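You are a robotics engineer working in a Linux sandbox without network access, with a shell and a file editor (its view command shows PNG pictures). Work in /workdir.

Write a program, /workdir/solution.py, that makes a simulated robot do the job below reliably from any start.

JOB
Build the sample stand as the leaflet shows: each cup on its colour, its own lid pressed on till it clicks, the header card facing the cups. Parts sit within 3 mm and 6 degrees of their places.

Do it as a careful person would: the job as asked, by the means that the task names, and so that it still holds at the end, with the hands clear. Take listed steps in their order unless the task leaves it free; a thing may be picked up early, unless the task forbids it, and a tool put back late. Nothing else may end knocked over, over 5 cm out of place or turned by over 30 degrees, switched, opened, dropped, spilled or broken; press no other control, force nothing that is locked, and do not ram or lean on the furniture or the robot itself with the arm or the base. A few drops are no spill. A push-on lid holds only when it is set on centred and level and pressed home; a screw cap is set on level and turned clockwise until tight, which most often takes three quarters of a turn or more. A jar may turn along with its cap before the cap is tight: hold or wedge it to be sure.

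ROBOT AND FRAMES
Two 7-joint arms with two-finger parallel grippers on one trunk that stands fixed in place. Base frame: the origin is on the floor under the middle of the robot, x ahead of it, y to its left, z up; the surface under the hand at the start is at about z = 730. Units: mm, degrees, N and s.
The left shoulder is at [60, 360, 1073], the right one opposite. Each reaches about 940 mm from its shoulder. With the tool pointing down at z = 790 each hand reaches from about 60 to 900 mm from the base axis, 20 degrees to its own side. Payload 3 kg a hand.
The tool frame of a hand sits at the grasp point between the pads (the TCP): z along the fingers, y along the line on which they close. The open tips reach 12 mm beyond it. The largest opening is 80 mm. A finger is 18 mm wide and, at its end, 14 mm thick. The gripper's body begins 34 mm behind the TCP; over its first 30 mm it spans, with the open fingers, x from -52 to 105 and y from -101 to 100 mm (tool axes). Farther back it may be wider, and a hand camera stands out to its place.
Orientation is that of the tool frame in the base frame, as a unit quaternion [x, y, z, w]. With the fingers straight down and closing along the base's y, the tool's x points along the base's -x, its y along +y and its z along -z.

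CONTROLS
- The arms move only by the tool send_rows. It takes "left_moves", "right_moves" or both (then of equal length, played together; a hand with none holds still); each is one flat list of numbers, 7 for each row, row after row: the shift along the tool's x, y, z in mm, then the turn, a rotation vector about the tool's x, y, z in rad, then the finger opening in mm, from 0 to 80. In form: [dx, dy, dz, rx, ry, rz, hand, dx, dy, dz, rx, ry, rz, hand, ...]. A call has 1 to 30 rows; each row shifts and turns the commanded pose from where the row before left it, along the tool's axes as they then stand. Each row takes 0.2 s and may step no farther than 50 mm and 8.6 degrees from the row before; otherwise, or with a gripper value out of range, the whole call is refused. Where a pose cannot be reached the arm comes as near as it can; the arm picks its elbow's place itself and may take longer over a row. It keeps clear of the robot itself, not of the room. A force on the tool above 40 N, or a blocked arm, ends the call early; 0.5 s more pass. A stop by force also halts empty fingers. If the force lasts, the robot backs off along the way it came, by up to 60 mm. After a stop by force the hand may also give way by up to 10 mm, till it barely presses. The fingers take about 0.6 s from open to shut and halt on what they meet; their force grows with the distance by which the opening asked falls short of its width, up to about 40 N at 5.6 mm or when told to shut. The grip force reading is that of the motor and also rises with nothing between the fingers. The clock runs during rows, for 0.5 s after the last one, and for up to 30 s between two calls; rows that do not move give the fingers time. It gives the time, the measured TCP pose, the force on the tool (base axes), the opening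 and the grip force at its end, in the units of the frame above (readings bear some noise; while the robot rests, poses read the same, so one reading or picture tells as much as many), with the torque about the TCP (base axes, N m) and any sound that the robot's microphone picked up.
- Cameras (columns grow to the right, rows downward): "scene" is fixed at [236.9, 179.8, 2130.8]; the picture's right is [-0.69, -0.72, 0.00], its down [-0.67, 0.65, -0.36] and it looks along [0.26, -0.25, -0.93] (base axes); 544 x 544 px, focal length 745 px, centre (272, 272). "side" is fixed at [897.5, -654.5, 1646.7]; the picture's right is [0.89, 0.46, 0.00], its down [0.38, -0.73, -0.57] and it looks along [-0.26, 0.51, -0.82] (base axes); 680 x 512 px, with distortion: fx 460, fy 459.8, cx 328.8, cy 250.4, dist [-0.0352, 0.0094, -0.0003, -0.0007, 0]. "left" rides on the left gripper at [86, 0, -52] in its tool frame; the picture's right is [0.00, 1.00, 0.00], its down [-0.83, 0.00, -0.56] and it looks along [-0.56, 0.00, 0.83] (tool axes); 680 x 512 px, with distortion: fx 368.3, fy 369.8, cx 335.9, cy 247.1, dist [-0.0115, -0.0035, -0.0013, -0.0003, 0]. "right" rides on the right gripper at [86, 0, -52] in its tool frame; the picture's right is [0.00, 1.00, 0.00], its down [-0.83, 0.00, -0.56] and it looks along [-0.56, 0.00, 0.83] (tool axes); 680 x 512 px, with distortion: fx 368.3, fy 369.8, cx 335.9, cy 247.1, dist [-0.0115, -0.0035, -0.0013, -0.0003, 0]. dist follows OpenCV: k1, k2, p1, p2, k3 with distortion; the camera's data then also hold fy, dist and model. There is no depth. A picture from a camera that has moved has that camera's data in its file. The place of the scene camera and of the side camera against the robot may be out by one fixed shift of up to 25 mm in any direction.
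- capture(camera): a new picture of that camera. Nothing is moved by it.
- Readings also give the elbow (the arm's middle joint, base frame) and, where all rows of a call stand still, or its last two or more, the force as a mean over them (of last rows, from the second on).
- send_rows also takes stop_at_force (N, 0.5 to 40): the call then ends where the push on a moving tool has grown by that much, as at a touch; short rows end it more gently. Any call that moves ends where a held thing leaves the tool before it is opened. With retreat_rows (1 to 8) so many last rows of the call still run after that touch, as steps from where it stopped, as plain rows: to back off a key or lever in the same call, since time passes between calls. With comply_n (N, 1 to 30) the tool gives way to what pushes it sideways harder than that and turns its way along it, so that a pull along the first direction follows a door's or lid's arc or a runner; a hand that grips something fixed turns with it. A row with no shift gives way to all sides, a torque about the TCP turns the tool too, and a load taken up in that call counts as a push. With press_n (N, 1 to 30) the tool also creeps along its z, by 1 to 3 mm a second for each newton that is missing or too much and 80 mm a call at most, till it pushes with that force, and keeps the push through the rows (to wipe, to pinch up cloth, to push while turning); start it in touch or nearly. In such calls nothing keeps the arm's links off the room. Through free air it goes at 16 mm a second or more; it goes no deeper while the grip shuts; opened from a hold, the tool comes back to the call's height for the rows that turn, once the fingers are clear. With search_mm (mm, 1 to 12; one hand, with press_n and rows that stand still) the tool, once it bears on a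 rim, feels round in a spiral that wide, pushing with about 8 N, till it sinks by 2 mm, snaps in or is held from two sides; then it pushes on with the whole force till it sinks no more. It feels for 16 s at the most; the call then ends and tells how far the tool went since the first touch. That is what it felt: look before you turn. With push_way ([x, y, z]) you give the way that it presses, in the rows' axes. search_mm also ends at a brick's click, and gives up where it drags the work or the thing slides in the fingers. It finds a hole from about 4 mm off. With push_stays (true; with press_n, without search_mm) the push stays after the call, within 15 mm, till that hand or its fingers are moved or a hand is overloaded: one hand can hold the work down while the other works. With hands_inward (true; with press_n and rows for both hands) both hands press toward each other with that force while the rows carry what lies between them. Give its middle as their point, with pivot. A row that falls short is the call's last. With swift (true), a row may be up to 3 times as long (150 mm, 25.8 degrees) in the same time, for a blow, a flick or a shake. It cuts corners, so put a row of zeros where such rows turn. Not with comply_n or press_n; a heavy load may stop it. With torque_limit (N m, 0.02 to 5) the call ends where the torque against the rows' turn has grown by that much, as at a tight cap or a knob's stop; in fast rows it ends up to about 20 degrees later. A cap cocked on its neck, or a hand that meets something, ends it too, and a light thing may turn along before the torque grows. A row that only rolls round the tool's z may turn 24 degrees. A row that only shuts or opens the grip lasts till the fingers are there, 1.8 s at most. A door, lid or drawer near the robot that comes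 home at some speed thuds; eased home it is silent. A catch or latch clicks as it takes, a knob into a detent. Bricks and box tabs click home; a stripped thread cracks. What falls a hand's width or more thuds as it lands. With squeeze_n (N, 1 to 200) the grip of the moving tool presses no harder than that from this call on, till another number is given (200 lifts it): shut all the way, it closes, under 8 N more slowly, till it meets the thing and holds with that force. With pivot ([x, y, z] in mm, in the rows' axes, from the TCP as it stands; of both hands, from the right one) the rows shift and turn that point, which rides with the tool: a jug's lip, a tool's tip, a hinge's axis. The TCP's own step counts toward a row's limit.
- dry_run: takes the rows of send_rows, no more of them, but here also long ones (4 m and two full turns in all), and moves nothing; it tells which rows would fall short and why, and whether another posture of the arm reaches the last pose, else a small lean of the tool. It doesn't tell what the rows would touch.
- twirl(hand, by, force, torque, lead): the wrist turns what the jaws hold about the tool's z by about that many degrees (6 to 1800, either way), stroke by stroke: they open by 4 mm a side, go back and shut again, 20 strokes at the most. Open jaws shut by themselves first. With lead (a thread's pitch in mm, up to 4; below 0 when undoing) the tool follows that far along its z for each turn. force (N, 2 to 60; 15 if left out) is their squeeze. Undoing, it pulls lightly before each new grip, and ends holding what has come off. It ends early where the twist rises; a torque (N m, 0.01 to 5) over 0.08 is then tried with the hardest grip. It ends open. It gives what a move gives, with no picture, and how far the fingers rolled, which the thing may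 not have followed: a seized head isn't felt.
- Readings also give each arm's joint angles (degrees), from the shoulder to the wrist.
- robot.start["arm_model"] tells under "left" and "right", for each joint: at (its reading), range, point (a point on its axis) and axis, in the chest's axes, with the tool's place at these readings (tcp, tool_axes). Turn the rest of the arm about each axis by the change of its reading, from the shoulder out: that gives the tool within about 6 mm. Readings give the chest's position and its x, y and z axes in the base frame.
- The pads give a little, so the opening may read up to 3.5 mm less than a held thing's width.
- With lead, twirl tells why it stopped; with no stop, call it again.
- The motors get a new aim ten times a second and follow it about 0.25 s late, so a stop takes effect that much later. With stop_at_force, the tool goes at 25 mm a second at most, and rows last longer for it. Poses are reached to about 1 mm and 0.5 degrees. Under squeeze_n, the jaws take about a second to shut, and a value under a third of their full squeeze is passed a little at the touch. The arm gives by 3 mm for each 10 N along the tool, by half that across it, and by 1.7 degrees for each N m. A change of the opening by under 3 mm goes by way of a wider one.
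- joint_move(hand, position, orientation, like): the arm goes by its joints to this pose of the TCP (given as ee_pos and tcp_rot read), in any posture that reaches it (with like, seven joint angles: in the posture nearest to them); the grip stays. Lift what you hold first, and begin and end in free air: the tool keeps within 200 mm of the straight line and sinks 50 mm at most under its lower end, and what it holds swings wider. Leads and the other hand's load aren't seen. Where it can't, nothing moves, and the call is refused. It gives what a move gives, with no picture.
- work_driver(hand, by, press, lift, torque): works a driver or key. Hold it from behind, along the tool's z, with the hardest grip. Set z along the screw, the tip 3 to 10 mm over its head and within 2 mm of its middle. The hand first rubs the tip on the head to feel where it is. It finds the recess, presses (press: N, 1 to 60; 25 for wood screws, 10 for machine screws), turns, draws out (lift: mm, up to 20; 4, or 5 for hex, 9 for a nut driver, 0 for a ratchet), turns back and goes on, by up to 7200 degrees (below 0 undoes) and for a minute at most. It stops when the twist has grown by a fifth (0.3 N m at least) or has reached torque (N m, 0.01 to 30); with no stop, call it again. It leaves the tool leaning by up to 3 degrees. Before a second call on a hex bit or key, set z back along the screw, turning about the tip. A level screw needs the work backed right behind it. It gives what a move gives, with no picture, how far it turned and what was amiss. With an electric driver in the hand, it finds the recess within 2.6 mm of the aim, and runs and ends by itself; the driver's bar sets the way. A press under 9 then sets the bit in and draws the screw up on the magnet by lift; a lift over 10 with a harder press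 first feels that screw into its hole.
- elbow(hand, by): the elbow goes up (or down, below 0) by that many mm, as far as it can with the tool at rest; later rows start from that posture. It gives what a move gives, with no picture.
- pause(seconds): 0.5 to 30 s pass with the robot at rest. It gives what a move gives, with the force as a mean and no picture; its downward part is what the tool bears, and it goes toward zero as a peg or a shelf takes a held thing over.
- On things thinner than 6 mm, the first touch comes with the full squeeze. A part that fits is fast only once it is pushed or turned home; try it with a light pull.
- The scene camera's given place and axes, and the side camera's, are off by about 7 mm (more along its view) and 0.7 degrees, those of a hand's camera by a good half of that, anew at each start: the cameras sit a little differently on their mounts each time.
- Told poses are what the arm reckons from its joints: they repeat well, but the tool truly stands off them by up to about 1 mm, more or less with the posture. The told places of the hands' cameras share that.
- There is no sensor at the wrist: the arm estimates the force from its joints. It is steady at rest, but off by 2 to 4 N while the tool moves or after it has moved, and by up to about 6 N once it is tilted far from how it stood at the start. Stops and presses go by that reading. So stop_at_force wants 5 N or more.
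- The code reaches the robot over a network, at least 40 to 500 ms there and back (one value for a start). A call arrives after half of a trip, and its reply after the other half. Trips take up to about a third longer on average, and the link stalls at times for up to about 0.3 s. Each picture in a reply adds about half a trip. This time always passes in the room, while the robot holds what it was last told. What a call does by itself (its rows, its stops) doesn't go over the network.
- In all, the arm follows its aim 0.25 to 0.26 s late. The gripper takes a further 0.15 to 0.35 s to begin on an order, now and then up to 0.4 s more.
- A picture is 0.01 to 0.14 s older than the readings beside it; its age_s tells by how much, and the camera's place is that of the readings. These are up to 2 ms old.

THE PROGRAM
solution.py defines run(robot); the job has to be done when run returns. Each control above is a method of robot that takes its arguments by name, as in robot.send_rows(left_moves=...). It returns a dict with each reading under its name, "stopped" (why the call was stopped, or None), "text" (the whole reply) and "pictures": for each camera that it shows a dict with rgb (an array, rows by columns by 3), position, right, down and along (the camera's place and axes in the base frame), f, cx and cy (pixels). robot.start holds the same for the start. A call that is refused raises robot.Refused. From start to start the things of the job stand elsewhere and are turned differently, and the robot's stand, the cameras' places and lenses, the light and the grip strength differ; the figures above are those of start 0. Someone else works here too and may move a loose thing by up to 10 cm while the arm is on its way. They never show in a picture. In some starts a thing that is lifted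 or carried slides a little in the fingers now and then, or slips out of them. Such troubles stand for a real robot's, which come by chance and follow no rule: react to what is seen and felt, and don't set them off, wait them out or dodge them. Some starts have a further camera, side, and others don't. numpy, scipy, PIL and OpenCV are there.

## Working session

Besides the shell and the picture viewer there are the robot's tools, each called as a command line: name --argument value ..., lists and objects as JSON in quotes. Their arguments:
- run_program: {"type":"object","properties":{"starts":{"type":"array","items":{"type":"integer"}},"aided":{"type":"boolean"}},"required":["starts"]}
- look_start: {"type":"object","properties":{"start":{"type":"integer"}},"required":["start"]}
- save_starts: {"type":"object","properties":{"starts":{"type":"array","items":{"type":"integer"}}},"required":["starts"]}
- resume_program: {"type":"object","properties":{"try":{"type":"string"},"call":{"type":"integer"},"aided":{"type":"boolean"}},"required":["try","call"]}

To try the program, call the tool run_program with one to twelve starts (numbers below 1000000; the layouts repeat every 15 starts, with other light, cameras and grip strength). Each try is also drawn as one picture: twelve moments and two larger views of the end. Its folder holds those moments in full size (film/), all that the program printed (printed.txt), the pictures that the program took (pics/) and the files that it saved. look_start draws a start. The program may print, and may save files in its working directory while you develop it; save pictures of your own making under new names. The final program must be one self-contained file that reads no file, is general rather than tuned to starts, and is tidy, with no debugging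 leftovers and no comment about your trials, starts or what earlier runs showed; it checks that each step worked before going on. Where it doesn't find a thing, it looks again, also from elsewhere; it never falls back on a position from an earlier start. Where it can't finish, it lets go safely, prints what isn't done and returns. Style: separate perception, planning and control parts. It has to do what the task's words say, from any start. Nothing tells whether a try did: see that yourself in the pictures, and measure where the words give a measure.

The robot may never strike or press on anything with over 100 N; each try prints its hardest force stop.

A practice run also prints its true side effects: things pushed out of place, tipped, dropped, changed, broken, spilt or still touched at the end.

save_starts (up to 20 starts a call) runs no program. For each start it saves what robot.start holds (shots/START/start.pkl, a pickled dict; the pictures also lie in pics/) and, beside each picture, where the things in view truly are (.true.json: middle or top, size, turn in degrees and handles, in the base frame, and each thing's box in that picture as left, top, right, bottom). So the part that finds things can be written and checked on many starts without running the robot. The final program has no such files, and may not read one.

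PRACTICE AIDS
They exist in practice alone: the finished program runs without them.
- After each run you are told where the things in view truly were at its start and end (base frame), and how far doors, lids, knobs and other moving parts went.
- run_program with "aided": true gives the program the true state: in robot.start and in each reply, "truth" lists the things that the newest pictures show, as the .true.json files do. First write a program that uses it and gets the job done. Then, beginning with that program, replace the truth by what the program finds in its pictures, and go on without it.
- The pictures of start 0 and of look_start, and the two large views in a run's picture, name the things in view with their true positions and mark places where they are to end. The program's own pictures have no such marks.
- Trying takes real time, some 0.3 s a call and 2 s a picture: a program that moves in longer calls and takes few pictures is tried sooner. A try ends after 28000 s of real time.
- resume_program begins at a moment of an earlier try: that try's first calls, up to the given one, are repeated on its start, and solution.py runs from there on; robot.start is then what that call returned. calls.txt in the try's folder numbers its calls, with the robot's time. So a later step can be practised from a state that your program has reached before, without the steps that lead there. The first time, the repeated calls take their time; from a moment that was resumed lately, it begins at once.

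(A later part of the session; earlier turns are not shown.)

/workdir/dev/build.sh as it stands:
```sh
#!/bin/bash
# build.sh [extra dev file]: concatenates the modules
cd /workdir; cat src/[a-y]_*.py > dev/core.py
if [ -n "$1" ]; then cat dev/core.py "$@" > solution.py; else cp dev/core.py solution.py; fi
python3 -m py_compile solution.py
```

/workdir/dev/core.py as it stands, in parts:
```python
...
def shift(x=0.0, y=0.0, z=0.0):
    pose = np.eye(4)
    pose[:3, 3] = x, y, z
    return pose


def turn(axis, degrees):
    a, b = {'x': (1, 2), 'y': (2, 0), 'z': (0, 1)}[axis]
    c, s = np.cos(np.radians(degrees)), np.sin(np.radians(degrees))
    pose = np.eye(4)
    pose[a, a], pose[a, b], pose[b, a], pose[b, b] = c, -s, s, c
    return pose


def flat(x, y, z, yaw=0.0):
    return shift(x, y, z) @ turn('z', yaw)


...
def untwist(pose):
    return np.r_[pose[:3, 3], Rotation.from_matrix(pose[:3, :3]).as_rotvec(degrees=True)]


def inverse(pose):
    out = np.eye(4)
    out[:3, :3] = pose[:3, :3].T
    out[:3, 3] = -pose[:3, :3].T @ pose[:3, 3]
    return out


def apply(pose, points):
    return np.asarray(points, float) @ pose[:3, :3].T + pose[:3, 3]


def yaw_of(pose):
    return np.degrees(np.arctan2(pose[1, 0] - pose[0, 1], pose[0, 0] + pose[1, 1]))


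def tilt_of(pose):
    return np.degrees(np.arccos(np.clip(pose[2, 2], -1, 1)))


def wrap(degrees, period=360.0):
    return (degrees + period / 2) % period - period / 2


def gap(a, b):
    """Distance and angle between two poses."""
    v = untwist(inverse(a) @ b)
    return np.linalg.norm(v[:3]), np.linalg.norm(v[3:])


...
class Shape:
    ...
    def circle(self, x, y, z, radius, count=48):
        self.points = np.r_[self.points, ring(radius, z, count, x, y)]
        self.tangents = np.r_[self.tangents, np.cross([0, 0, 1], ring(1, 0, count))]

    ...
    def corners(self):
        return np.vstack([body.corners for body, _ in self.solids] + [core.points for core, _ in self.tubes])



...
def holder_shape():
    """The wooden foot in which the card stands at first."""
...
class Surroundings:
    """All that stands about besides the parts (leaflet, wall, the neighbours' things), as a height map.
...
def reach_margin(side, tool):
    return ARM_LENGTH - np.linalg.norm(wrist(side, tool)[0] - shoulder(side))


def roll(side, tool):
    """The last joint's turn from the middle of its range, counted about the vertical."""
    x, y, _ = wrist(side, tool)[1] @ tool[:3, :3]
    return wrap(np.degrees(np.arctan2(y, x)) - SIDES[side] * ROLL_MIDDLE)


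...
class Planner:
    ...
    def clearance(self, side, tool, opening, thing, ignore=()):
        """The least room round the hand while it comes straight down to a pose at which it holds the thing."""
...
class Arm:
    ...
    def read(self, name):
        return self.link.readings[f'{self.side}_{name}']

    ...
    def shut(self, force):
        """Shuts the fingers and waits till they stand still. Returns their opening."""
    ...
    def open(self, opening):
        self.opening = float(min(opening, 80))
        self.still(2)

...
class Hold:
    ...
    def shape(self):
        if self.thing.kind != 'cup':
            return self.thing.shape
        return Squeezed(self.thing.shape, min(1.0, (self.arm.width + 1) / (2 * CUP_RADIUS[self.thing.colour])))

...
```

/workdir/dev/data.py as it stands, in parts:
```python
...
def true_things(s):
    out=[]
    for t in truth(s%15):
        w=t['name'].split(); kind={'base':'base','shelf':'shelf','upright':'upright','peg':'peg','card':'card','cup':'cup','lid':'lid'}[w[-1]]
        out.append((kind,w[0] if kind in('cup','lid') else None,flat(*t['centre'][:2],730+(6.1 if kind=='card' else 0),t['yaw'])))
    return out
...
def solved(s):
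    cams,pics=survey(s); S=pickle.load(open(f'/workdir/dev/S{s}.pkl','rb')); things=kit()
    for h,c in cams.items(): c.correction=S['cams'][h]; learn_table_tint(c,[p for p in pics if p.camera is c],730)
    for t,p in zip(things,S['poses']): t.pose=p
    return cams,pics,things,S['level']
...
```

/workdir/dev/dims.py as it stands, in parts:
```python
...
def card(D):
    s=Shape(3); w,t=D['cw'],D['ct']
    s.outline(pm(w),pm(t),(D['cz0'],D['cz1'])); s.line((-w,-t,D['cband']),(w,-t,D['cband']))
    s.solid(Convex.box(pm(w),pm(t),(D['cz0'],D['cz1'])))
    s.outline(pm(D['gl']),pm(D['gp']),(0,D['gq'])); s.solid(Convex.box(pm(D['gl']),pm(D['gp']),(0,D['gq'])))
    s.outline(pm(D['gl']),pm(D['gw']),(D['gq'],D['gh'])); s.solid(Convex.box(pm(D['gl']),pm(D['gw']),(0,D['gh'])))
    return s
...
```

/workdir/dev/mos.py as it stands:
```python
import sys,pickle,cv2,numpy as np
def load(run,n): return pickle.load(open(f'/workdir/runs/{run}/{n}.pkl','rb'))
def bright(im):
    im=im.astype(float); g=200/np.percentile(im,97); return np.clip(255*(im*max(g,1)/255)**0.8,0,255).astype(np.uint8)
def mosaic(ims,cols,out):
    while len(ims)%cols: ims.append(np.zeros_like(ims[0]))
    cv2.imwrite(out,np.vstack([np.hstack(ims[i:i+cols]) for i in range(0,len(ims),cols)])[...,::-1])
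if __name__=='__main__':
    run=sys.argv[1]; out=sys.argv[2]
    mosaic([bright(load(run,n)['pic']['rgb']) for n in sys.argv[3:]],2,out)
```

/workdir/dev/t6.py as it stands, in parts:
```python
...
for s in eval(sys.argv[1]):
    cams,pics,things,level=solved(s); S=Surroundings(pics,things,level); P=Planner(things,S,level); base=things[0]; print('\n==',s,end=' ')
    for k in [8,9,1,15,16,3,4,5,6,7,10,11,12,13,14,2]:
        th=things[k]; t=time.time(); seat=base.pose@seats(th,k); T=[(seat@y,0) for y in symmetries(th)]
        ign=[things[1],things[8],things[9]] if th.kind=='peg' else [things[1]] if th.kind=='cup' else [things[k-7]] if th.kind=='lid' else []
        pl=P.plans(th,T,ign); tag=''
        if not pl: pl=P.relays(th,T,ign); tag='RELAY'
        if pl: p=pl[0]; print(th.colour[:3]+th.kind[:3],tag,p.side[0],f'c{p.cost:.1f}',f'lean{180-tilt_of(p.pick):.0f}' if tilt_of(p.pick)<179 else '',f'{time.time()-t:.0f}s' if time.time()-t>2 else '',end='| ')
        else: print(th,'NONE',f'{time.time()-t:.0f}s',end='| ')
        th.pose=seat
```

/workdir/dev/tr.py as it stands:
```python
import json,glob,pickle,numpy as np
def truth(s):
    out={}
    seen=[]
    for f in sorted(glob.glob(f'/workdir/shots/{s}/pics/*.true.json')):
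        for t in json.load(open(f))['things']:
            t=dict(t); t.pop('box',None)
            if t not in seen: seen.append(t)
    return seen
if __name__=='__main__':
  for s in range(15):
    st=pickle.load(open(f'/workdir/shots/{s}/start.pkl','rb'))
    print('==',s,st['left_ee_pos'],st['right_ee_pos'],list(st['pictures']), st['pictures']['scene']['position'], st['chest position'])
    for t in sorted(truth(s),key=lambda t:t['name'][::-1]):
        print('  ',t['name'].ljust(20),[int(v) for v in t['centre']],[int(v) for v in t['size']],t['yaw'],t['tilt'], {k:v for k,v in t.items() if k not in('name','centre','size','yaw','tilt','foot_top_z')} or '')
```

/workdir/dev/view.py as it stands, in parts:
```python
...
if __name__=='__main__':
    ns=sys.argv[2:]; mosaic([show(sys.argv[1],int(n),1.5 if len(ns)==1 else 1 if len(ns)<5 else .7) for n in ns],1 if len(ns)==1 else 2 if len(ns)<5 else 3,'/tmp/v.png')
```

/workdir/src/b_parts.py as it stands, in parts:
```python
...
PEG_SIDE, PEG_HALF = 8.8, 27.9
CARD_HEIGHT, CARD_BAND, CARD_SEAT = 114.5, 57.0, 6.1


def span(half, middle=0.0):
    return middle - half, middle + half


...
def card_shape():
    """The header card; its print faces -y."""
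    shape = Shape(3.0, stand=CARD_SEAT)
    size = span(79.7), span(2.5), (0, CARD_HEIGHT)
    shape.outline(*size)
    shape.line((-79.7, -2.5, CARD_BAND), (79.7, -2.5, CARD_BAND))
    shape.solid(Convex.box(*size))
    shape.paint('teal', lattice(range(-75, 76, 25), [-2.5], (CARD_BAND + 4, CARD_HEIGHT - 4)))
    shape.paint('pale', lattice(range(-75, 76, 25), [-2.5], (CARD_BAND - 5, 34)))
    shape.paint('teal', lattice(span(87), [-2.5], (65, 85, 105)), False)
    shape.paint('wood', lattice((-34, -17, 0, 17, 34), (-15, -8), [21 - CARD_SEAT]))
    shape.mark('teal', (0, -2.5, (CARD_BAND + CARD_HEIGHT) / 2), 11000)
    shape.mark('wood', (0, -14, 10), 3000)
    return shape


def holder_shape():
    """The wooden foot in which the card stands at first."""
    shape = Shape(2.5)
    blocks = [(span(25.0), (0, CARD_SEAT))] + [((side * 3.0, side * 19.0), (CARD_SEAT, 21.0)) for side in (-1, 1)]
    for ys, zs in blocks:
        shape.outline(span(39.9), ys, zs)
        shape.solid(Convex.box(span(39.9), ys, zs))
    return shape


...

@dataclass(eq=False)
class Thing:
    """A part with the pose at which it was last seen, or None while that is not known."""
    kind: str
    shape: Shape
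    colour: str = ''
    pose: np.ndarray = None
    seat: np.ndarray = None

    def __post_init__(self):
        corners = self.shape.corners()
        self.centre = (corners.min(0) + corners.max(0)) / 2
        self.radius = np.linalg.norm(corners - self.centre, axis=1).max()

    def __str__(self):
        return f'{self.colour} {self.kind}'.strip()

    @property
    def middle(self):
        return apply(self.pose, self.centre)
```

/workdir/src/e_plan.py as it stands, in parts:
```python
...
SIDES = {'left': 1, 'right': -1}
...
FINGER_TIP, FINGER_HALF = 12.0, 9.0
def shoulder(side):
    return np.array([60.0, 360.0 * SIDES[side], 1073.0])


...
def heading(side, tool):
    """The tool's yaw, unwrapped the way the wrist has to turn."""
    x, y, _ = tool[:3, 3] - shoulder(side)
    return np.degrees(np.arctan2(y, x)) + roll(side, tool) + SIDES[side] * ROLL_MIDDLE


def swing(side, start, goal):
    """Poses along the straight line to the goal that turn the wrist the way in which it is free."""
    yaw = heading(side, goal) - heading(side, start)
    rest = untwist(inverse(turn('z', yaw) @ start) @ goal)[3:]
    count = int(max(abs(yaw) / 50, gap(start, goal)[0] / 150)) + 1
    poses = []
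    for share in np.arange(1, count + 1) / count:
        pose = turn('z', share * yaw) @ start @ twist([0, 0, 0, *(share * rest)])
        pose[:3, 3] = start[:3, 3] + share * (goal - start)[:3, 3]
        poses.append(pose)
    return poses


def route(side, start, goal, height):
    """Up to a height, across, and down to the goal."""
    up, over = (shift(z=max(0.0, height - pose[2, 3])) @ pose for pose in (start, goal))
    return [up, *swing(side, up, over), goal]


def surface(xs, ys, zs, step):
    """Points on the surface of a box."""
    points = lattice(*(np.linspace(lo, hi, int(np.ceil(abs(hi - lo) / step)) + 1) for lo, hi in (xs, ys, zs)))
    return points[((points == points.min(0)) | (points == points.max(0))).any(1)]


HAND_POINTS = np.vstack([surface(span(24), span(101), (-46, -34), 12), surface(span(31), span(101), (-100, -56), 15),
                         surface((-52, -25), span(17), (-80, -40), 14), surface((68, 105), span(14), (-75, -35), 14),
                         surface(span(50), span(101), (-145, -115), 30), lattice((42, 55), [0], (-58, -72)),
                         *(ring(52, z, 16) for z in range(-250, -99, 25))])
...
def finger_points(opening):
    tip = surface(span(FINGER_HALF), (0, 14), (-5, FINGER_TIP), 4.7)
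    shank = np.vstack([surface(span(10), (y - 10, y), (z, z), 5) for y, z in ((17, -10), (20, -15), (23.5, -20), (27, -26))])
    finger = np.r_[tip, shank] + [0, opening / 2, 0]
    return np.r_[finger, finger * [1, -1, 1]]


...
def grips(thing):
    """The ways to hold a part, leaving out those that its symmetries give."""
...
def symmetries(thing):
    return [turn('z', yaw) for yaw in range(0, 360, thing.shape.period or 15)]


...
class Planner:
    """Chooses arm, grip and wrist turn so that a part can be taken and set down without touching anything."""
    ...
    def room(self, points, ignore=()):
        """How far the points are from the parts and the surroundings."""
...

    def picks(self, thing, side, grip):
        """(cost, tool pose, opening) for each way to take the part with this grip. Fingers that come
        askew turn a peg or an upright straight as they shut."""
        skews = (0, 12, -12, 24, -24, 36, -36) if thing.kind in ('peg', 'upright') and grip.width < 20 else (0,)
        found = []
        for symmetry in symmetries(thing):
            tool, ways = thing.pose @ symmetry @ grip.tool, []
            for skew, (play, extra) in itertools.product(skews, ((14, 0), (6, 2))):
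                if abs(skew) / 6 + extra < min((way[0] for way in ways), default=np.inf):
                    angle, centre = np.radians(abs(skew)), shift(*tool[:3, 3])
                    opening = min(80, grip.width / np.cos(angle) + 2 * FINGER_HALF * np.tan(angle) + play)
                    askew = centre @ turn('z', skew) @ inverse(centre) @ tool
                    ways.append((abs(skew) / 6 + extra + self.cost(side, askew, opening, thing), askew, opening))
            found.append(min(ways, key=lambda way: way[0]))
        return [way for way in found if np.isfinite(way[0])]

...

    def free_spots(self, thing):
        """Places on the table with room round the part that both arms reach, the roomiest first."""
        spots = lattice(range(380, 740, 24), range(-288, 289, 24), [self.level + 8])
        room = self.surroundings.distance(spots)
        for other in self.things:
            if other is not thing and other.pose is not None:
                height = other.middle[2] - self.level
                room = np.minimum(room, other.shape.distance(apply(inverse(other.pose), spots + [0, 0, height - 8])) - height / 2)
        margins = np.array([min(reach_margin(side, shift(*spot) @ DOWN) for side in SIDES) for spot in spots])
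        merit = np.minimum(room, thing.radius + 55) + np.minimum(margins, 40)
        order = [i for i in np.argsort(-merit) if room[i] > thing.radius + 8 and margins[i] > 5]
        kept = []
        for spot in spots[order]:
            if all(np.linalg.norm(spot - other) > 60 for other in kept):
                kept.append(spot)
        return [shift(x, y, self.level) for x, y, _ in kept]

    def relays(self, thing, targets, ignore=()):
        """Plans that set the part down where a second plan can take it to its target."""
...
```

resume_program --try "013_start8" --call 135

```text
start 8: the program crashed; ended at 364 s after 61 calls; force stops 0; side effects: none; picture: runs/018_start8/film.png
truly, at the start (base frame, mm): sample stand base middle [589.0, 15.0, 741.0], turned -90.0 degrees; holed shelf middle [703.0, -22.0, 734.0], turned -90.0 degrees; wooden upright middle [781.0, 161.0, 758.0], turned -78.0 degrees; dark cross peg middle [782.0, 91.0, 734.0], turned -96.0 degrees; wooden upright middle [658.0, 367.0, 758.0], turned 100.0 degrees; dark cross peg middle [778.0, -195.0, 734.0], turned 178.0 degrees; header card middle [881.0, -260.0, 793.0], turned -85.0 degrees; yellow sample cup middle [645.0, 269.0, 751.0], turned -175.0 degrees; green sample cup middle [431.0, -6.0, 753.0], turned 155.0 degrees; red sample cup middle [863.0, 345.0, 755.0], turned -24.0 degrees; blue sample cup middle [462.0, 263.0, 758.0], turned -75.0 degrees; black sample cup middle [545.0, 422.0, 762.0], turned -43.0 degrees; yellow cup lid middle [459.0, -282.0, 737.0], turned -125.0 degrees; green cup lid middle [747.0, -324.0, 737.0], turned 67.0 degrees; red cup lid middle [428.0, -196.0, 737.0], turned -117.0 degrees; blue cup lid middle [630.0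, -346.0, 737.0], turned 89.0 degrees
truly, at the end (base frame, mm): sample stand base middle [590.0, 15.0, 741.0], turned -90.0 degrees; holed shelf middle [583.0, 15.0, 772.0], turned -90.0 degrees; wooden upright middle [582.0, 191.0, 768.0], turned -90.0 degrees; dark cross peg middle [587.0, -161.0, 781.0], turned -89.0 degrees; wooden upright middle [584.0, -161.0, 768.0], turned 90.0 degrees; dark cross peg middle [583.0, 192.0, 781.0], turned -90.0 degrees; header card middle [881.0, -260.0, 793.0], turned -85.0 degrees; yellow sample cup middle [582.0, 147.0, 773.0], turned -176.0 degrees; green sample cup middle [583.0, 89.0, 775.0], turned 156.0 degrees; red sample cup middle [583.0, 26.0, 777.0], turned -54.0 degrees; blue sample cup middle [461.0, 262.0, 758.0], turned -75.0 degrees; black sample cup middle [545.0, 422.0, 762.0], turned -43.0 degrees; yellow cup lid middle [459.0, -282.0, 737.0], turned -125.0 degrees; green cup lid middle [747.0, -324.0, 737.0], turned 67.0 degrees; red cup lid middle [428.0, -196.0, 737.0], turned -117.0 degrees; blue cup lid middle [630.0, -346.0, 737.0], turned 89.0 degrees
 seat green cup [-73.45  -6.87  22.38  -0.67  -0.71 -30.  ]
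[c36 p6 82s] STATE 36
[c36 p6 82s] PICK red cup left cost 2.4 at [863. 346. 777.] lean 8 roll 14 16 w 50.0 64 to [583.  26.]
[c38 p7 89s]   see red cup agree 0.82/201 moved [-0.03  0.31  0.08  0.   -0.    0.  ]
[c41 p7 92s]   settle [ 0.03 -0.06 -0.21 -0.4   0.27 -0.05]
[c42 p7 94s]   feel short -0.3 F [ 1.4 -1.3  0.9]
[c44 p7 99s]   shut 47.8 1.0
[c47 p8 112s]   hand red cup agree 0.73/192 moved [-0.61 -0.    0.22  0.2  -0.54 -0.  ]
[c47 p8 112s]     width 47.6
[c47 p8 112s]   see stand agree 0.72/521 moved [-0.05  0.3  -0.04 -0.01 -0.    0.07]
[c48 p8 114s]   settle [-0.2  -0.05  0.47 -0.07  0.05  0.23]
[c49 p8 116s]   feel short 0.26 F [ 0.8 -1.3  1.1]
[c53 p9 122s]   see red cup agree 0.79/148 moved [-0.1  -0.29  0.3  -0.67 -0.61 -0.  ]
[c53 p9 122s] seat red cup [-10.59  -7.17  22.2   -0.5   -0.77  30.  ]
[c53 p9 122s] STATE 53
[c53 p9 122s] PICK blue cup left cost 0.2 at [462. 263. 782.] lean 0 roll -62 -37 w 52.8 67 to [584. -41.]
[c55 p10 127s]   see blue cup agree 0.80/202 moved [ 0.33 -0.37 -0.21  0.   -0.    0.  ]
[c57 p10 129s]   settle [-0.63 -0.07 -0.59 -0.08 -0.31  0.23]
[c58 p10 130s]   feel short 0.29 F [ 0.7 -0.4  1.2]
[c60 p10 135s]   shut 50.3 2.3
[c61 p10 137s]   send_rows {} stopped in row 4 (left hand): the held thing left the tool; the commanded pose is now the measured one
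Traceback (most recent call last):
  File "solution.py", line 1745, in run
    step(thing); note('seat', thing, untwist(thing.seat))
    ~~~~^^^^^^^
  File "solution.py", line 1646, in place_cup
    hold, seat = self.fetch(cup, [(seat, 0)], [self.shelf])
                 ~~~~~~~~~~^^^^^^^^^^^^^^^^^^^^^^^^^^^^^^^^
  File "solution.py", line 1562, in fetch
    return self.pick(plans[0]), inverse(self.base.pose) @ plans[0].target
           ~~~~~~~~~^^^^^^^^^^
  File "solution.py", line 1724, in _pick
    return _oldpick(self, plan, *a, **k)
  File "solution.py", line 1546, in pick
    arm.slide(25 * UP, step=8)
    ~~~~~~~~~^^^^^^^^^^^^^^^^^
  File "solution.py", line 1350, in slide
    raise Trouble(f'the {self.side} arm was stopped: {stopped}')
<run_path>.Trouble: the left arm was stopped: stopped in row 4 (left hand): the held thing left the tool; the commanded pose is now the measured one
```

```bash
cd /workdir && head -30 runs/018_start8/printed.txt | cut -c1-200
```

```text
[c0 p0 1s] PICK yellow cup left cost 0.0 at [645. 269. 769.] lean 0 roll -51 -38 w 40.8 55 to [581. 147.]
[c2 p1 8s]   see yellow cup agree 0.82/195 moved [ 0.13 -0.29 -0.13  0.   -0.    0.  ]
[c5 p1 11s]   settle [ 0.17  0.17  0.09 -0.16  0.02  0.27]
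[c6 p1 12s]   feel short 0.31 F [-0.4  0.1  1.1]
[c7 p1 16s]   send_rows {'squeeze_n': 1.5} stopped in row 2 (left hand): the held thing left the tool; the commanded pose is now the measured one
[c9 p1 21s]   shut 35.4 2.9
[c12 p2 30s]   hand yellow cup agree 0.70/183 moved [-0.    0.01  0.58 -0.46 -0.42 -0.  ]
[c12 p2 30s]     width 35.4
[c12 p2 30s]   see stand agree 0.68/550 moved [-0.25  1.28 -0.12  0.01  0.01  0.21]
[c15 p2 36s]   settle [-0.12 -0.58 -0.07 -0.12 -0.15  0.28]
[c16 p2 39s]   feel short -0.02 F [ 1.1 -1.4  1.2]
[c20 p3 46s]   see yellow cup agree 0.79/138 moved [-0.06  0.05  0.47 -0.1  -0.89 -0.  ]
[c20 p3 46s] seat yellow cup [-131.59   -6.96   22.37   -0.21   -0.87  -15.  ]
[c20 p3 46s] STATE 20
[c20 p3 46s] PICK green cup left cost 0.0 at [432.  -6. 773.] lean 0 roll -31 -47 w 45.4 59 to [583.  89.]
[c22 p4 51s]   see green cup agree 0.85/198 moved [ 0.08 -0.42 -0.13  0.   -0.    0.  ]
[c24 p4 53s]   settle [ 0.23 -0.28  0.39  0.1   0.06 -0.01]
[c25 p4 55s]   feel short 0.41 F [ 1.8 -1.1  1.6]
[c27 p4 59s]   shut 42.2 1.2
[c30 p5 70s]   hand green cup agree 0.63/188 moved [-0.    0.03 -0.06  0.34 -1.45  0.  ]
[c30 p5 70s]     width 42.2
[c30 p5 70s]   see stand agree 0.84/727 moved [ 0.1  -0.23 -0.07  0.    0.01 -0.05]
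[c31 p5 72s]   settle [ 0.43  0.08 -0.37  0.08 -0.14  0.12]
[c32 p5 76s]   feel short 0.48 F [0.6 0.1 1.9]
[c36 p6 82s]   see green cup agree 0.78/144 moved [-0.04  0.07  0.48 -0.46 -0.85 -0.  ]
[c36 p6 82s] seat green cup [-73.45  -6.87  22.38  -0.67  -0.71 -30.  ]
[c36 p6 82s] STATE 36
[c36 p6 82s] PICK red cup left cost 2.4 at [863. 346. 777.] lean 8 roll 14 16 w 50.0 64 to [583.  26.]
[c38 p7 89s]   see red cup agree 0.82/201 moved [-0.03  0.31  0.08  0.   -0.    0.  ]
[c41 p7 92s]   settle [ 0.03 -0.06 -0.21 -0.4   0.27 -0.05]
```

```bash
cd /workdir/dev && cat > t9.py <<'E'
from data import *
ims=[]
for s in range(15):
    im=np.full((330,330,3),255,np.uint8); f=lambda p:(int((60-p[1])*.5),int((1060-p[0])*.5))
    cv2.circle(im,f((60,-360)),int(796*.5),(200,200,200),1); cv2.circle(im,f((60,-360)),int(872*.5),(200,200,255),1)
    for k,c,pose in true_things(s):
        for sh,q in [(globals()[k+'_shape'](*([c] if c else [])),pose)]+([(holder_shape(),pose)] if k=='card' else []):
            h=cv2.convexHull(np.array([f(p) for p in apply(q,sh.corners())])); cv2.polylines(im,[h],True,{'peg':(255,0,0),'card':(0,120,120)}.get(k,(90,90,90)),2 if k=='peg' else 1)
    cv2.putText(im,str(s),(5,20),0,.7,(0,0,0),2); cv2.rectangle(im,(0,0),(329,329),(0,0,0)); ims.append(im)
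    print(s,[(k,q[:2,3].round().astype(int).tolist(),round(yaw_of(q))) for k,c,q in true_things(s) if k in('card','peg')])
mosaic(ims,5,'/tmp/v.png')
E
python3 t9.py
```

```text
0 [('peg', [715, -371], 46), ('peg', [820, -378], 66), ('card', [932, -378], -103)]
1 [('peg', [509, 130], -22), ('peg', [699, -128], -42), ('card', [777, -165], -65)]
2 [('peg', [419, 80], -69), ('peg', [516, -223], -82), ('card', [816, -211], -101)]
3 [('peg', [650, -223], -164), ('peg', [695, -331], 6), ('card', [879, -357], -120)]
4 [('peg', [924, -240], -70), ('peg', [915, -295], 114), ('card', [834, -326], -99)]
5 [('peg', [794, -192], 18), ('peg', [654, -387], 118), ('card', [875, -288], -85)]
6 [('peg', [928, -304], -31), ('peg', [681, -385], 124), ('card', [829, -329], -81)]
7 [('peg', [912, -151], 39), ('peg', [659, -83], -2), ('card', [833, -168], -80)]
8 [('peg', [782, 91], -96), ('peg', [778, -195], 178), ('card', [881, -260], -85)]
9 [('peg', [726, -176], -179), ('peg', [501, -48], -118), ('card', [842, -241], -88)]
10 [('peg', [765, 143], -83), ('peg', [571, -206], -105), ('card', [868, -230], -88)]
11 [('peg', [772, 244], 15), ('peg', [887, -270], 133), ('card', [820, -321], -90)]
12 [('peg', [784, 38], -110), ('peg', [775, -195], -27), ('card', [912, -245], -69)]
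13 [('peg', [752, -319], -46), ('peg', [789, -254], 127), ('card', [877, -358], -87)]
14 [('peg', [665, 225], 8), ('peg', [637, -323], 65), ('card', [941, -252], -120)]
```

View /tmp/v.png

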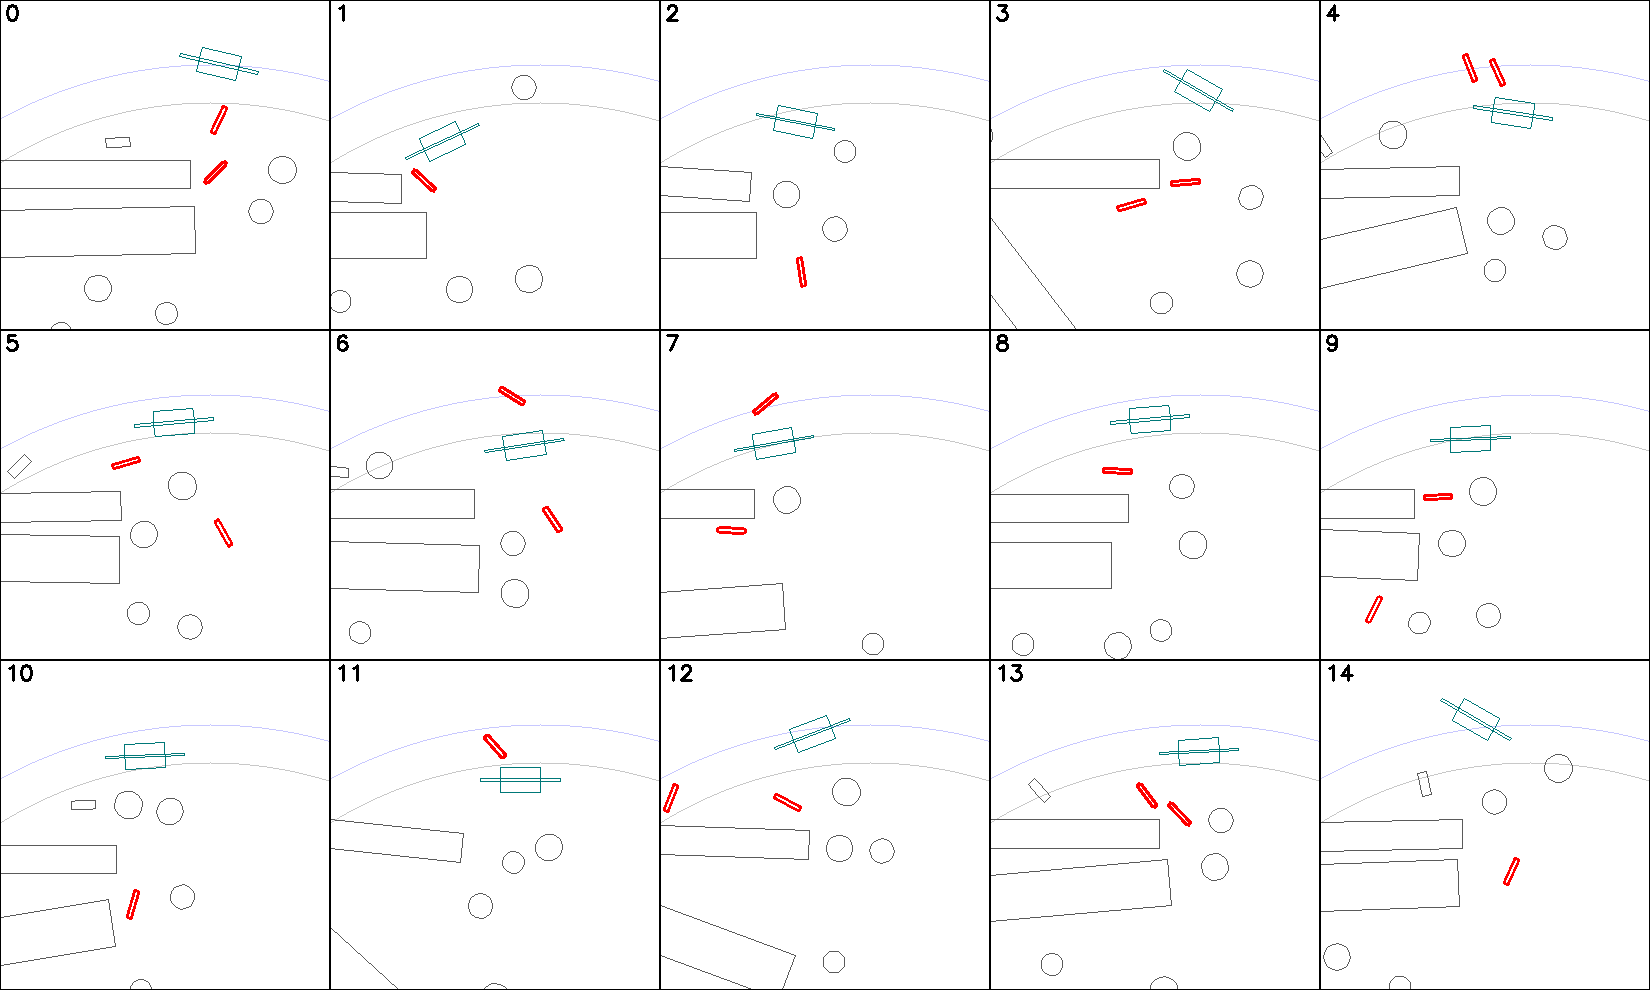

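```bash
cd /workdir && cp -r src src_v1 && python3 - <<'E'
s=open('src/e_plan.py').read()

s=s.replace('''def swing(side, start, goal):''','''def swing(side, start, goal, step):''')
s=s.replace("count = int(max(abs(yaw) / 50, gap(start, goal)[0] / 150)) + 1","count = int(max(abs(yaw) * 3, gap(start, goal)[0]) / step) + 1")
s=s.replace('''def route(side, start, goal, height):''','''def route(side, start, goal, height, step=150.0):''').replace("swing(side, up, over), goal]","swing(side, up, over, step), goal]")
s=s.replace('''def surface(xs, ys, zs, step):''','''def sledge_path(start, goal):
    """Poses by which the card drags its holder along: it can only turn it, and push it at right angles."""
    x, y, _ = (goal - start)[:3, 3]
    length, first = np.hypot(x, y), yaw_of(start)
    square = first + wrap(np.degrees(np.arctan2(y, x)) + 90 - first, 180)
    last = square + wrap(yaw_of(goal) - square)
    keys = np.array([[0, first], [0, square], [1, square], [1, last]])
    path = []
    for before, after in zip(keys, keys[1:]):
        count = int(np.max(np.abs(after - before) * [length / 15, 1 / 8])) + 1
        for share, yaw in np.linspace(before, after, count + 1)[1:]:
            path.append(flat(*(start[:3, 3] + share * np.array([x, y, 0])), yaw))
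    return path


def surface(xs, ys, zs, step):''')
s=s.replace('''BALL = ''','''SLEDGE_POINTS = np.vstack([surface(span(80), span(2.5), (0, 30), 10), surface(span(40), span(25), (-2, 15), 10)])
BALL = ''')
s=s.replace('''@dataclass
class Plan:
    side: str
    thing: Thing
    grip: Grip
    pick: np.ndarray
    opening: float
    target: np.ndarray
    cost: float

    @property
    def place(self):
        return self.target @ self.grip.tool
''','''@dataclass
class Pick:
    """How a hand takes a part: it comes down to a pose, and shuts there or at a second one."""
    side: str
    grip: Grip
    tool: np.ndarray
    opening: float
    cost: float
    second: np.ndarray = None


@dataclass
class Plan:
    """A pick, and the poses through which the part then goes."""
    thing: Thing
    pick: Pick
    path: list
    cost: float

    @property
    def target(self):
        return self.path[-1]
''')
a=s.index("    def picks(self"); b=s.index("    def free_spots")
s=s[:a]+'''    def picks(self, thing, side, grip, ignore=()):
        """The ways to take the part with this grip. Fingers that come askew turn a peg or an upright
        straight as they shut."""
        skews = (0, 12, -12, 24, -24, 36, -36) if thing.kind in ('peg', 'upright') and grip.width < 20 else (0,)
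        found = []
        for symmetry in symmetries(thing):
            tool, ways = thing.pose @ symmetry @ grip.tool, []
            for skew, (play, extra) in itertools.product(skews, ((14, 0), (6, 2))):
                cost = grip.cost + abs(skew) / 6 + extra
                if cost < min((way.cost for way in ways), default=np.inf):
                    angle, centre = np.radians(abs(skew)), shift(*tool[:3, 3])
                    opening = min(80, grip.width / np.cos(angle) + 2 * FINGER_HALF * np.tan(angle) + play)
                    askew = centre @ turn('z', skew) @ inverse(centre) @ tool
                    ways.append(Pick(side, grip, askew, opening, cost + self.cost(side, askew, opening, thing, ignore)))
            if thing.kind == 'card':
                ways += self.tipping_picks(thing, side, grip)
            found.append(min(ways, key=lambda way: way.cost))
        return [way for way in found if np.isfinite(way.cost)]

    def tipping_picks(self, card, side, grip):
        """A hand that leans outward reaches farther; it then tips card and holder toward itself."""
        toward = np.sign(apply(inverse(card.pose), shoulder(side))[1])
        edge, top = shift(0, toward * HOLDER_HALF, -CARD_SEAT), shift(*grip.tool[:3, 3])
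        found = []
        for angle in range(3, 22, 3):
            tool = card.pose @ top @ turn('x', -toward * 1.5 * angle) @ inverse(top) @ grip.tool
            second = card.pose @ edge @ turn('x', -toward * angle) @ inverse(edge) @ grip.tool
            opening = 17 + 0.6 * angle
            cost = max(self.cost(side, pose, opening, card) for pose in (tool, second))
            found.append(Pick(side, grip, tool, opening, grip.cost + 1 + angle / 3 + cost, second))
        return found

    def plans(self, thing, targets, ignore=(), rough=False):
        """The plans that bring a part to one of the (pose, cost) targets, the cheapest first."""
        found = []
        for grip in sorted(grips(thing), key=lambda grip: grip.cost):
            if (grip.rough and not rough) or grip.cost > min((plan.cost for plan in found), default=np.inf) + 1:
                continue
            for side in SIDES:
                picks = self.picks(thing, side, grip)
                places = [(extra + self.cost(side, pose @ grip.tool, grip.width + 8, thing, ignore), pose)
                          for pose, extra in targets if picks]
                pairs = [Plan(thing, pick, [pose], pick.cost + cost
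                              + abs(heading(side, pick.tool) - heading(side, pose @ grip.tool)) / 300)
                         for pick in picks for cost, pose in places if np.isfinite(cost)]
                found += sorted(pairs, key=lambda plan: plan.cost)[:3]
        return sorted(found, key=lambda plan: plan.cost)

    def carrying_height(self, side, start, goal, load):
        """The lowest height of the tool at which the hand and the points of its load clear all on their way."""
        points = np.vstack([HAND_POINTS, finger_points(30), load])
        hang = max((pose[2, 3] - apply(pose, points)[:, 2].min()) for pose in (start, goal))
        for height in self.level + hang + np.arange(75, 160, 20):
            swept = np.vstack([apply(pose, points) for pose in route(side, start, goal, height, 30.0)[:-1]])
            if self.room(swept) > 14:
                break
        return height

'''+s[b:]
s+='''
    def drags(self, card, holder, goals):
        """Plans that drag the card in its holder to one of the (pose, cost) goals."""
        paths = [(sledge_path(card.pose, goal), cost) for goal, cost in goals]
        picks = [pick for grip in grips(card) if grip.cost < 2.5 for side in SIDES
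                 for pick in self.picks(card, side, grip) if pick.second is None]
        found = []
        for path, cost in sorted(paths, key=lambda entry: entry[1] + len(entry[0]) / 6):
            here = self.room(apply(card.pose, SLEDGE_POINTS), [card, holder])
            if self.room(np.vstack([apply(pose, SLEDGE_POINTS) for pose in path]), [card, holder]) < min(8, here - 1):
                continue
            for pick in picks:
                tools = [pose @ pick.grip.tool for pose in path]
                worst = max(self.cost(pick.side, tool, pick.opening, card) for tool in tools[::-3])
                if np.isfinite(worst):
                    found.append(Plan(card, pick, path, cost + len(path) / 6 + pick.cost + worst))
            if len(found) > 8:
                break
        return sorted(found, key=lambda plan: plan.cost)

    def clearings(self, thing, card, holder):
        """Plans that drag the card out of the way to a part."""
        picks = [pick for grip in grips(thing) for side in SIDES for pick in self.picks(thing, side, grip, [card, holder])]
        picks = sorted(picks, key=lambda pick: pick.cost)[:4]
        here, goals = card.pose, []
        for distance, bearing, yaw in itertools.product(range(50, 251, 40), range(0, 360, 30), range(-90, 91, 30)):
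            goal = here @ turn('z', bearing) @ shift(distance) @ turn('z', yaw - bearing)
            if picks and goal[0, 3] < here[0, 3] + 20:
                card.pose = goal
                goals.append((goal, min(self.cost(p.side, p.tool, p.opening + 10, thing, [holder]) for p in picks)))
        card.pose = here
        return self.drags(card, holder, [(goal, cost) for goal, cost in goals if np.isfinite(cost)])
'''
open('src/e_plan.py','w').write(s)

s=open('src/b_parts.py').read()
s=s.replace("CARD_HEIGHT, CARD_BAND, CARD_SEAT = 114.5, 57.0, 6.1","CARD_HEIGHT, CARD_BAND, CARD_SEAT = 114.5, 57.0, 6.1\nHOLDER_HALF, HOLDER_TOP = 25.0, 21.0")
s=s.replace("[(span(25.0), (0, CARD_SEAT))] + [((side * 3.0, side * 19.0), (CARD_SEAT, 21.0)) for side in (-1, 1)]","[(span(HOLDER_HALF), (0, CARD_SEAT))] + [((y * 3.0, y * 19.0), (CARD_SEAT, HOLDER_TOP)) for y in (-1, 1)]").replace("[21 - CARD_SEAT]","[HOLDER_TOP - CARD_SEAT]")
open('src/b_parts.py','w').write(s)
E
dev/build.sh; cd dev; python3 - <<'E'
s=open('t6.py').read()
s=s.replace("things,level=solved(s); S=Surroundings(pics,things,level); P=Planner(things,S,level)","things,level=solved(s); holder=Thing('holder',holder_shape(),pose=shift(z=-CARD_SEAT)@things[2].pose); things.append(holder); card=things[2]; home=card.pose; S=Surroundings(pics,things,level); P=Planner(things,S,level)")
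s=s.replace("        if pl: p=pl[0]; print(th.colour[:3]+th.kind[:3],tag,p.side[0],f'c{p.cost:.1f}',f'lean{180-tilt_of(p.pick):.0f}' if tilt_of(p.pick)<179 else ''","""        if not pl:
            dr=P.clearings(th,card,holder)
            if dr:
                d=dr[0]; print('DRAG',untwist(inverse(card.pose)@d.target)[[0,1,5]].round(),len(d.path),f'c{d.cost:.1f}',d.pick.grip.tool[0,3],f'{time.time()-t:.0f}s',end=' '); card.pose=d.target; holder.pose=shift(z=-CARD_SEAT)@card.pose
                pl=P.plans(th,T,ign) or P.relays(th,T,ign)
        if pl: p=pl[0]; print(th.colour[:3]+th.kind[:3],tag,p.pick.side[0],f'c{p.cost:.1f}','TIP' if p.pick.second is not None else '',f'lean{180-tilt_of(p.pick.tool):.0f}' if tilt_of(p.pick.tool)<179 else ''""")
s=s.replace("        th=things[k]; t=time.time();","        if k==2 and card.pose is not home:\n            dr=P.drags(card,holder,[(home,0)]); print('HOME',len(dr),dr and dr[0].cost,end=' '); card.pose=home; holder.pose=shift(z=-CARD_SEAT)@home\n        th=things[k]; t=time.time();")
s=s.replace("        th.pose=seat","        th.pose=seat; sys.stdout.flush()")
open('t6.py','w').write(s)
E
(python3 t6.py "[4,6,0,14]" > /tmp/a.txt 2>&1 &); python3 t6.py "[7,11,10,3]" > /tmp/b.txt 2>&1; sleep 20; cat /tmp/a.txt /tmp/b.txt
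```

```text
== 4 upr  l c1.7   | upr  l c1.3   | she  r c0.0   | peg NONE 4s| DRAG [  -0. -130.    0.] 11 c6.4 0.0 10s peg RELAY r c11.5  lean20 11s| yelcup  l c0.0   | grecup  l c0.0   | redcup  l c0.1   | blucup  l c0.4   | blacup  l c0.8   | yellid  r c0.6   | grelid  r c0.6   | redlid  r c5.6   | blulid  r c1.3   | blalid  r c0.0   | HOME 14 1.8840735886762665 car  r c0.1   | 
== 6 upr  l c1.8   | upr  l c3.8   | she  r c6.0   | peg  r c0.1   | peg NONE 5s| yelcup  l c0.1   | grecup  l c0.0   | redcup  l c0.1   | blucup  l c0.5   | blacup  l c0.8   | yellid  l c0.3   | grelid  r c0.2   | redlid RELAY r c1.9  lean8 | blulid  r c0.0   | blalid  r c0.0   | car  r c0.0   | 
== 0 upr  r c2.0   | upr RELAY l c0.4   | she  r c0.9   | peg  r c0.2   | peg  r c2.6   | yelcup  l c0.0   | grecup  r c0.0   | redcup  l c0.6   | blucup  r c0.6   | blacup  r c0.6   | yellid  r c0.1   | grelid  r c0.0   | redlid  r c0.2   | blulid  r c0.1   | blalid  r c0.0   | car  r c8.8 TIP lean32 | 
== 14 upr  l c0.2   | upr  r c0.9   | she  r c6.0   | peg  l c8.7   | peg  r c0.9   | yelcup  l c0.0   | grecup  l c0.0   | redcup  l c0.0   | blucup  l c0.4   | blacup  l c0.7   | yellid  l c0.6   | grelid  r c0.3   | redlid  l c0.1   | blulid  r c1.7   | blalid  r c0.0   | car  r c9.4 TIP lean20 | 
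== 7 upr  l c2.6   | upr  l c0.1   | she  l c6.6   | peg  l c0.8   | peg NONE 3s| yelcup  l c0.7   | grecup  l c0.3   | redcup  l c0.0   | blucup  l c0.0   | blacup  l c0.0   | yellid  r c0.1   | grelid  r c0.1   | redlid  r c0.1   | blulid  l c0.1   | blalid  r c0.8   | car  r c3.5   2s| 
== 11 upr  l c2.3   | upr  l c1.9   | she  l c0.7   | peg RELAY l c6.5  lean10 4s| peg NONE 13s| yelcup  l c0.6   | grecup  l c0.0   | redcup  l c0.1   | blucup  l c0.0   | blacup  l c0.0   | yellid  r c0.2   | grelid  r c0.0   | redlid  r c4.8   | blulid  r c0.5   | blalid  r c0.8   | car  r c1.2   | 
== 10 upr  r c1.8   | upr  l c1.8   | she  l c6.6   | peg  l c0.0   | peg  r c4.8   | yelcup  l c0.5   | grecup  l c0.2   | redcup  l c0.0   | blucup  l c1.7  lean8 | blacup  l c0.0   | yellid  r c0.1   | grelid  r c0.2   | redlid  r c0.2   | blulid  r c0.6   | blalid  r c0.8   | car  r c6.1 TIP lean9 3s| 
== 3 upr  l c0.7   | upr  l c1.4   | she  r c0.7   | peg  r c0.6   | peg  r c0.1   | yelcup  l c4.4  lean8 | grecup  l c0.3   | redcup  l c0.8   | blucup  l c0.0   | blacup  l c0.0   | yellid  r c0.1   | grelid  r c3.5   | redlid  r c0.0   | blulid  r c0.2   | blalid  r c0.3   | car  r c4.0   | 
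```

```bash
cd /workdir/dev && cat > t10.py <<'E'
from data import *
import sys
for s,k in eval(sys.argv[1]):
    cams,pics,things,level=solved(s); holder=Thing('holder',holder_shape(),pose=shift(z=-CARD_SEAT)@things[2].pose); things.append(holder); card=things[2]
    S=Surroundings(pics,things,level); P=Planner(things,S,level)
    for j in (1,8,9): things[j].pose=None
    for k in k:
        th=things[k]; print('==',s,th.pose[:3,3],yaw_of(th.pose))
        picks=sorted([p for g in grips(th) for p in P.picks(th,'right',g,[card,holder])],key=lambda p:p.cost)
        for p in picks[:4]: print('  ',round(p.cost,1),p.tool[:3,3],p.tool[:3,2],p.grip.width,'margin',round(reach_margin('right',p.tool),1),'clear',round(P.clearance('right',p.tool,p.opening,th,[card,holder]),1))
        if not picks:
            rows=[]
            for g in grips(th):
                for y in symmetries(th):
                    t=th.pose@y@g.tool; rows.append((round(reach_margin('right',t),1),round(roll('right',t)),round(P.clearance('right',t,g.width+6,th,[card,holder]),1),g.width,t[:3,2].round(2).tolist()))
            for r in sorted(rows,reverse=True)[:14]: print('    ',r)
        else:
            here=card.pose; print('   black lid',things[14].pose[:2,3]); d=P.clearings(th,card,holder); print('   drags',len(d))
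E
python3 t10.py "[(4,(15,16)),(6,(16,)),(7,(16,)),(11,(16,))]"
```

```text
== 4 [ 924.5  -239.56  729.84] 109.72558774831684
     (np.float64(28.9), 158, np.float64(-8.0), 8.8, [0.61, 0.22, -0.77])
     (np.float64(28.9), -22, np.float64(-33.3), 8.8, [0.61, 0.22, -0.77])
     (np.float64(18.4), 153, np.float64(-8.0), 8.8, [0.47, 0.17, -0.87])
     (np.float64(18.4), -27, np.float64(-12.9), 8.8, [0.47, 0.17, -0.87])
     (np.float64(12.3), 157, np.float64(-8.0), 8.8, [0.61, 0.22, -0.77])
     (np.float64(12.3), -23, np.float64(-33.3), 8.8, [0.61, 0.22, -0.77])
     (np.float64(1.5), 152, np.float64(-8.0), 8.8, [0.47, 0.17, -0.87])
     (np.float64(1.5), -28, np.float64(-12.9), 8.8, [0.47, 0.17, -0.87])
     (np.float64(-0.4), 150, np.float64(-8.0), 8.8, [0.32, 0.12, -0.94])
     (np.float64(-0.4), -30, np.float64(-8.0), 8.8, [0.32, 0.12, -0.94])
     (np.float64(-4.4), 157, np.float64(-8.0), 8.8, [0.61, 0.22, -0.77])
     (np.float64(-4.4), -23, np.float64(-33.3), 8.8, [0.61, 0.22, -0.77])
     (np.float64(-15.4), 152, np.float64(-8.0), 8.8, [0.47, 0.17, -0.87])
     (np.float64(-15.4), -28, np.float64(-12.9), 8.8, [0.47, 0.17, -0.87])
== 4 [ 915.2  -295.26  729.84] 114.20088572288434
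   8.0 [ 896.29 -303.76  743.9 ] [ 0.31  0.14 -0.94] 8.8 margin 11.5 clear 7.0
   13.2 [ 895.14 -304.28  743.13] [ 0.49  0.11 -0.87] 8.8 margin 32.9 clear 4.8
   14.6 [ 896.29 -303.76  743.9 ] [ 0.33  0.07 -0.94] 8.8 margin 14.2 clear 2.7
   15.1 [ 894.1  -304.74  741.21] [ 0.64  0.   -0.77] 8.8 margin 43.2 clear 3.8
   black lid [ 490.27 -385.74]
   drags 14
== 6 [ 928.64 -303.79  729.36] 147.90830801662804
     (np.float64(2.5), 77, np.float64(-8.0), 55.8, [0.54, -0.34, -0.77])
     (np.float64(2.5), -103, np.float64(-33.3), 55.8, [0.54, -0.34, -0.77])
     (np.float64(-8.5), 86, np.float64(-8.0), 55.8, [0.42, -0.27, -0.87])
     (np.float64(-8.5), -94, np.float64(-12.9), 55.8, [0.42, -0.27, -0.87])
     (np.float64(-11.5), 32, np.float64(-33.3), 8.8, [0.34, 0.54, -0.77])
     (np.float64(-11.5), -148, np.float64(4.6), 8.8, [0.34, 0.54, -0.77])
     (np.float64(-18.6), 25, np.float64(-12.9), 8.8, [0.27, 0.42, -0.87])
     (np.float64(-18.6), -155, np.float64(17.9), 8.8, [0.27, 0.42, -0.87])
     (np.float64(-20.0), 31, np.float64(-33.3), 8.8, [0.34, 0.54, -0.77])
     (np.float64(-20.0), -149, np.float64(4.6), 8.8, [0.34, 0.54, -0.77])
     (np.float64(-25.0), 92, np.float64(-8.0), 55.8, [0.29, -0.18, -0.94])
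     (np.float64(-25.0), -88, np.float64(-8.0), 55.8, [0.29, -0.18, -0.94])
     (np.float64(-27.5), 24, np.float64(-12.9), 8.8, [0.27, 0.42, -0.87])
     (np.float64(-27.5), -156, np.float64(9.9), 8.8, [0.27, 0.42, -0.87])
== 7 [ 911.94 -152.05  729.18] 38.500418128212935
     (np.float64(3.9), 178, np.float64(4.6), 55.8, [0.5, 0.4, -0.77])
     (np.float64(3.9), -2, np.float64(-33.3), 55.8, [0.5, 0.4, -0.77])
     (np.float64(-7.5), 170, np.float64(15.2), 55.8, [0.39, 0.31, -0.87])
     (np.float64(-7.5), -10, np.float64(-12.9), 55.8, [0.39, 0.31, -0.87])
     (np.float64(-25.7), 165, np.float64(8.3), 55.8, [0.27, 0.21, -0.94])
     (np.float64(-25.7), -15, np.float64(7.0), 55.8, [0.27, 0.21, -0.94])
     (np.float64(-40.1), 49, np.float64(-8.0), 8.8, [0.4, -0.5, -0.77])
     (np.float64(-40.1), -131, np.float64(-33.3), 8.8, [0.4, -0.5, -0.77])
     (np.float64(-43.3), 55, np.float64(-8.0), 8.8, [0.31, -0.39, -0.87])
     (np.float64(-43.3), -125, np.float64(-12.9), 8.8, [0.31, -0.39, -0.87])
     (np.float64(-45.2), 50, np.float64(-8.0), 8.8, [0.4, -0.5, -0.77])
     (np.float64(-45.2), -130, np.float64(-33.3), 8.8, [0.4, -0.5, -0.77])
     (np.float64(-48.9), 56, np.float64(-8.0), 8.8, [0.31, -0.39, -0.87])
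     (np.float64(-48.9), -124, np.float64(-12.9), 8.8, [0.31, -0.39, -0.87])
== 11 [ 887.16 -270.14  729.49] 132.9308968651702
   5.4 [ 872.96 -283.35  743.32] [ 0.13  0.12 -0.98] 8.8 margin 4.5 clear 21.0
   6.5 [ 871.98 -284.27  743.55] [ 0.25  0.23 -0.94] 8.8 margin 25.4 clear 7.0
   7.0 [ 885.16 -272.01  743.55] [ 0.25  0.23 -0.94] 8.8 margin 11.9 clear 7.0
   9.6 [ 885.16 -272.01  743.55] [ 0.34  0.04 -0.94] 8.8 margin 22.8 clear 18.4
   black lid [ 734.37 -290.93]
   drags 0
```

```bash
cd /workdir/dev && cat > t11.py <<'E'
from data import *
ims=[]
for s in (4,6,7,11):
    cams,pics,things,level=solved(s); things.append(Thing('holder',holder_shape(),pose=shift(z=-CARD_SEAT)@things[2].pose)); S=Surroundings(pics,things,level)
    K=.8; X,Y=np.meshgrid(1100-np.arange(400)/K,0-np.arange(440)/K,indexing='ij')
    H=S.heights[np.clip(((X-200)/8).round().astype(int),0,111),((Y+760)/8).round().astype(int)]
    im=cv2.applyColorMap(np.clip(H,0,255).astype(np.uint8),cv2.COLORMAP_JET)[...,::-1].copy(); im[H==0]=255
    f=lambda p:(int(-p[1]*K),int((1100-p[0])*K))
    for t in things: cv2.polylines(im,[cv2.convexHull(np.array([f(p) for p in apply(t.pose,t.shape.corners())]))],True,(0,0,0),1)
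    ims.append(im)
    p=[p for p in pics if p.name=='right4'][0]; ims.append(cv2.resize(bright(p.rgb),(440,400)))
mosaic(ims,4,'/tmp/v.png')
E
python3 t11.py
```

```text
(no output)
```

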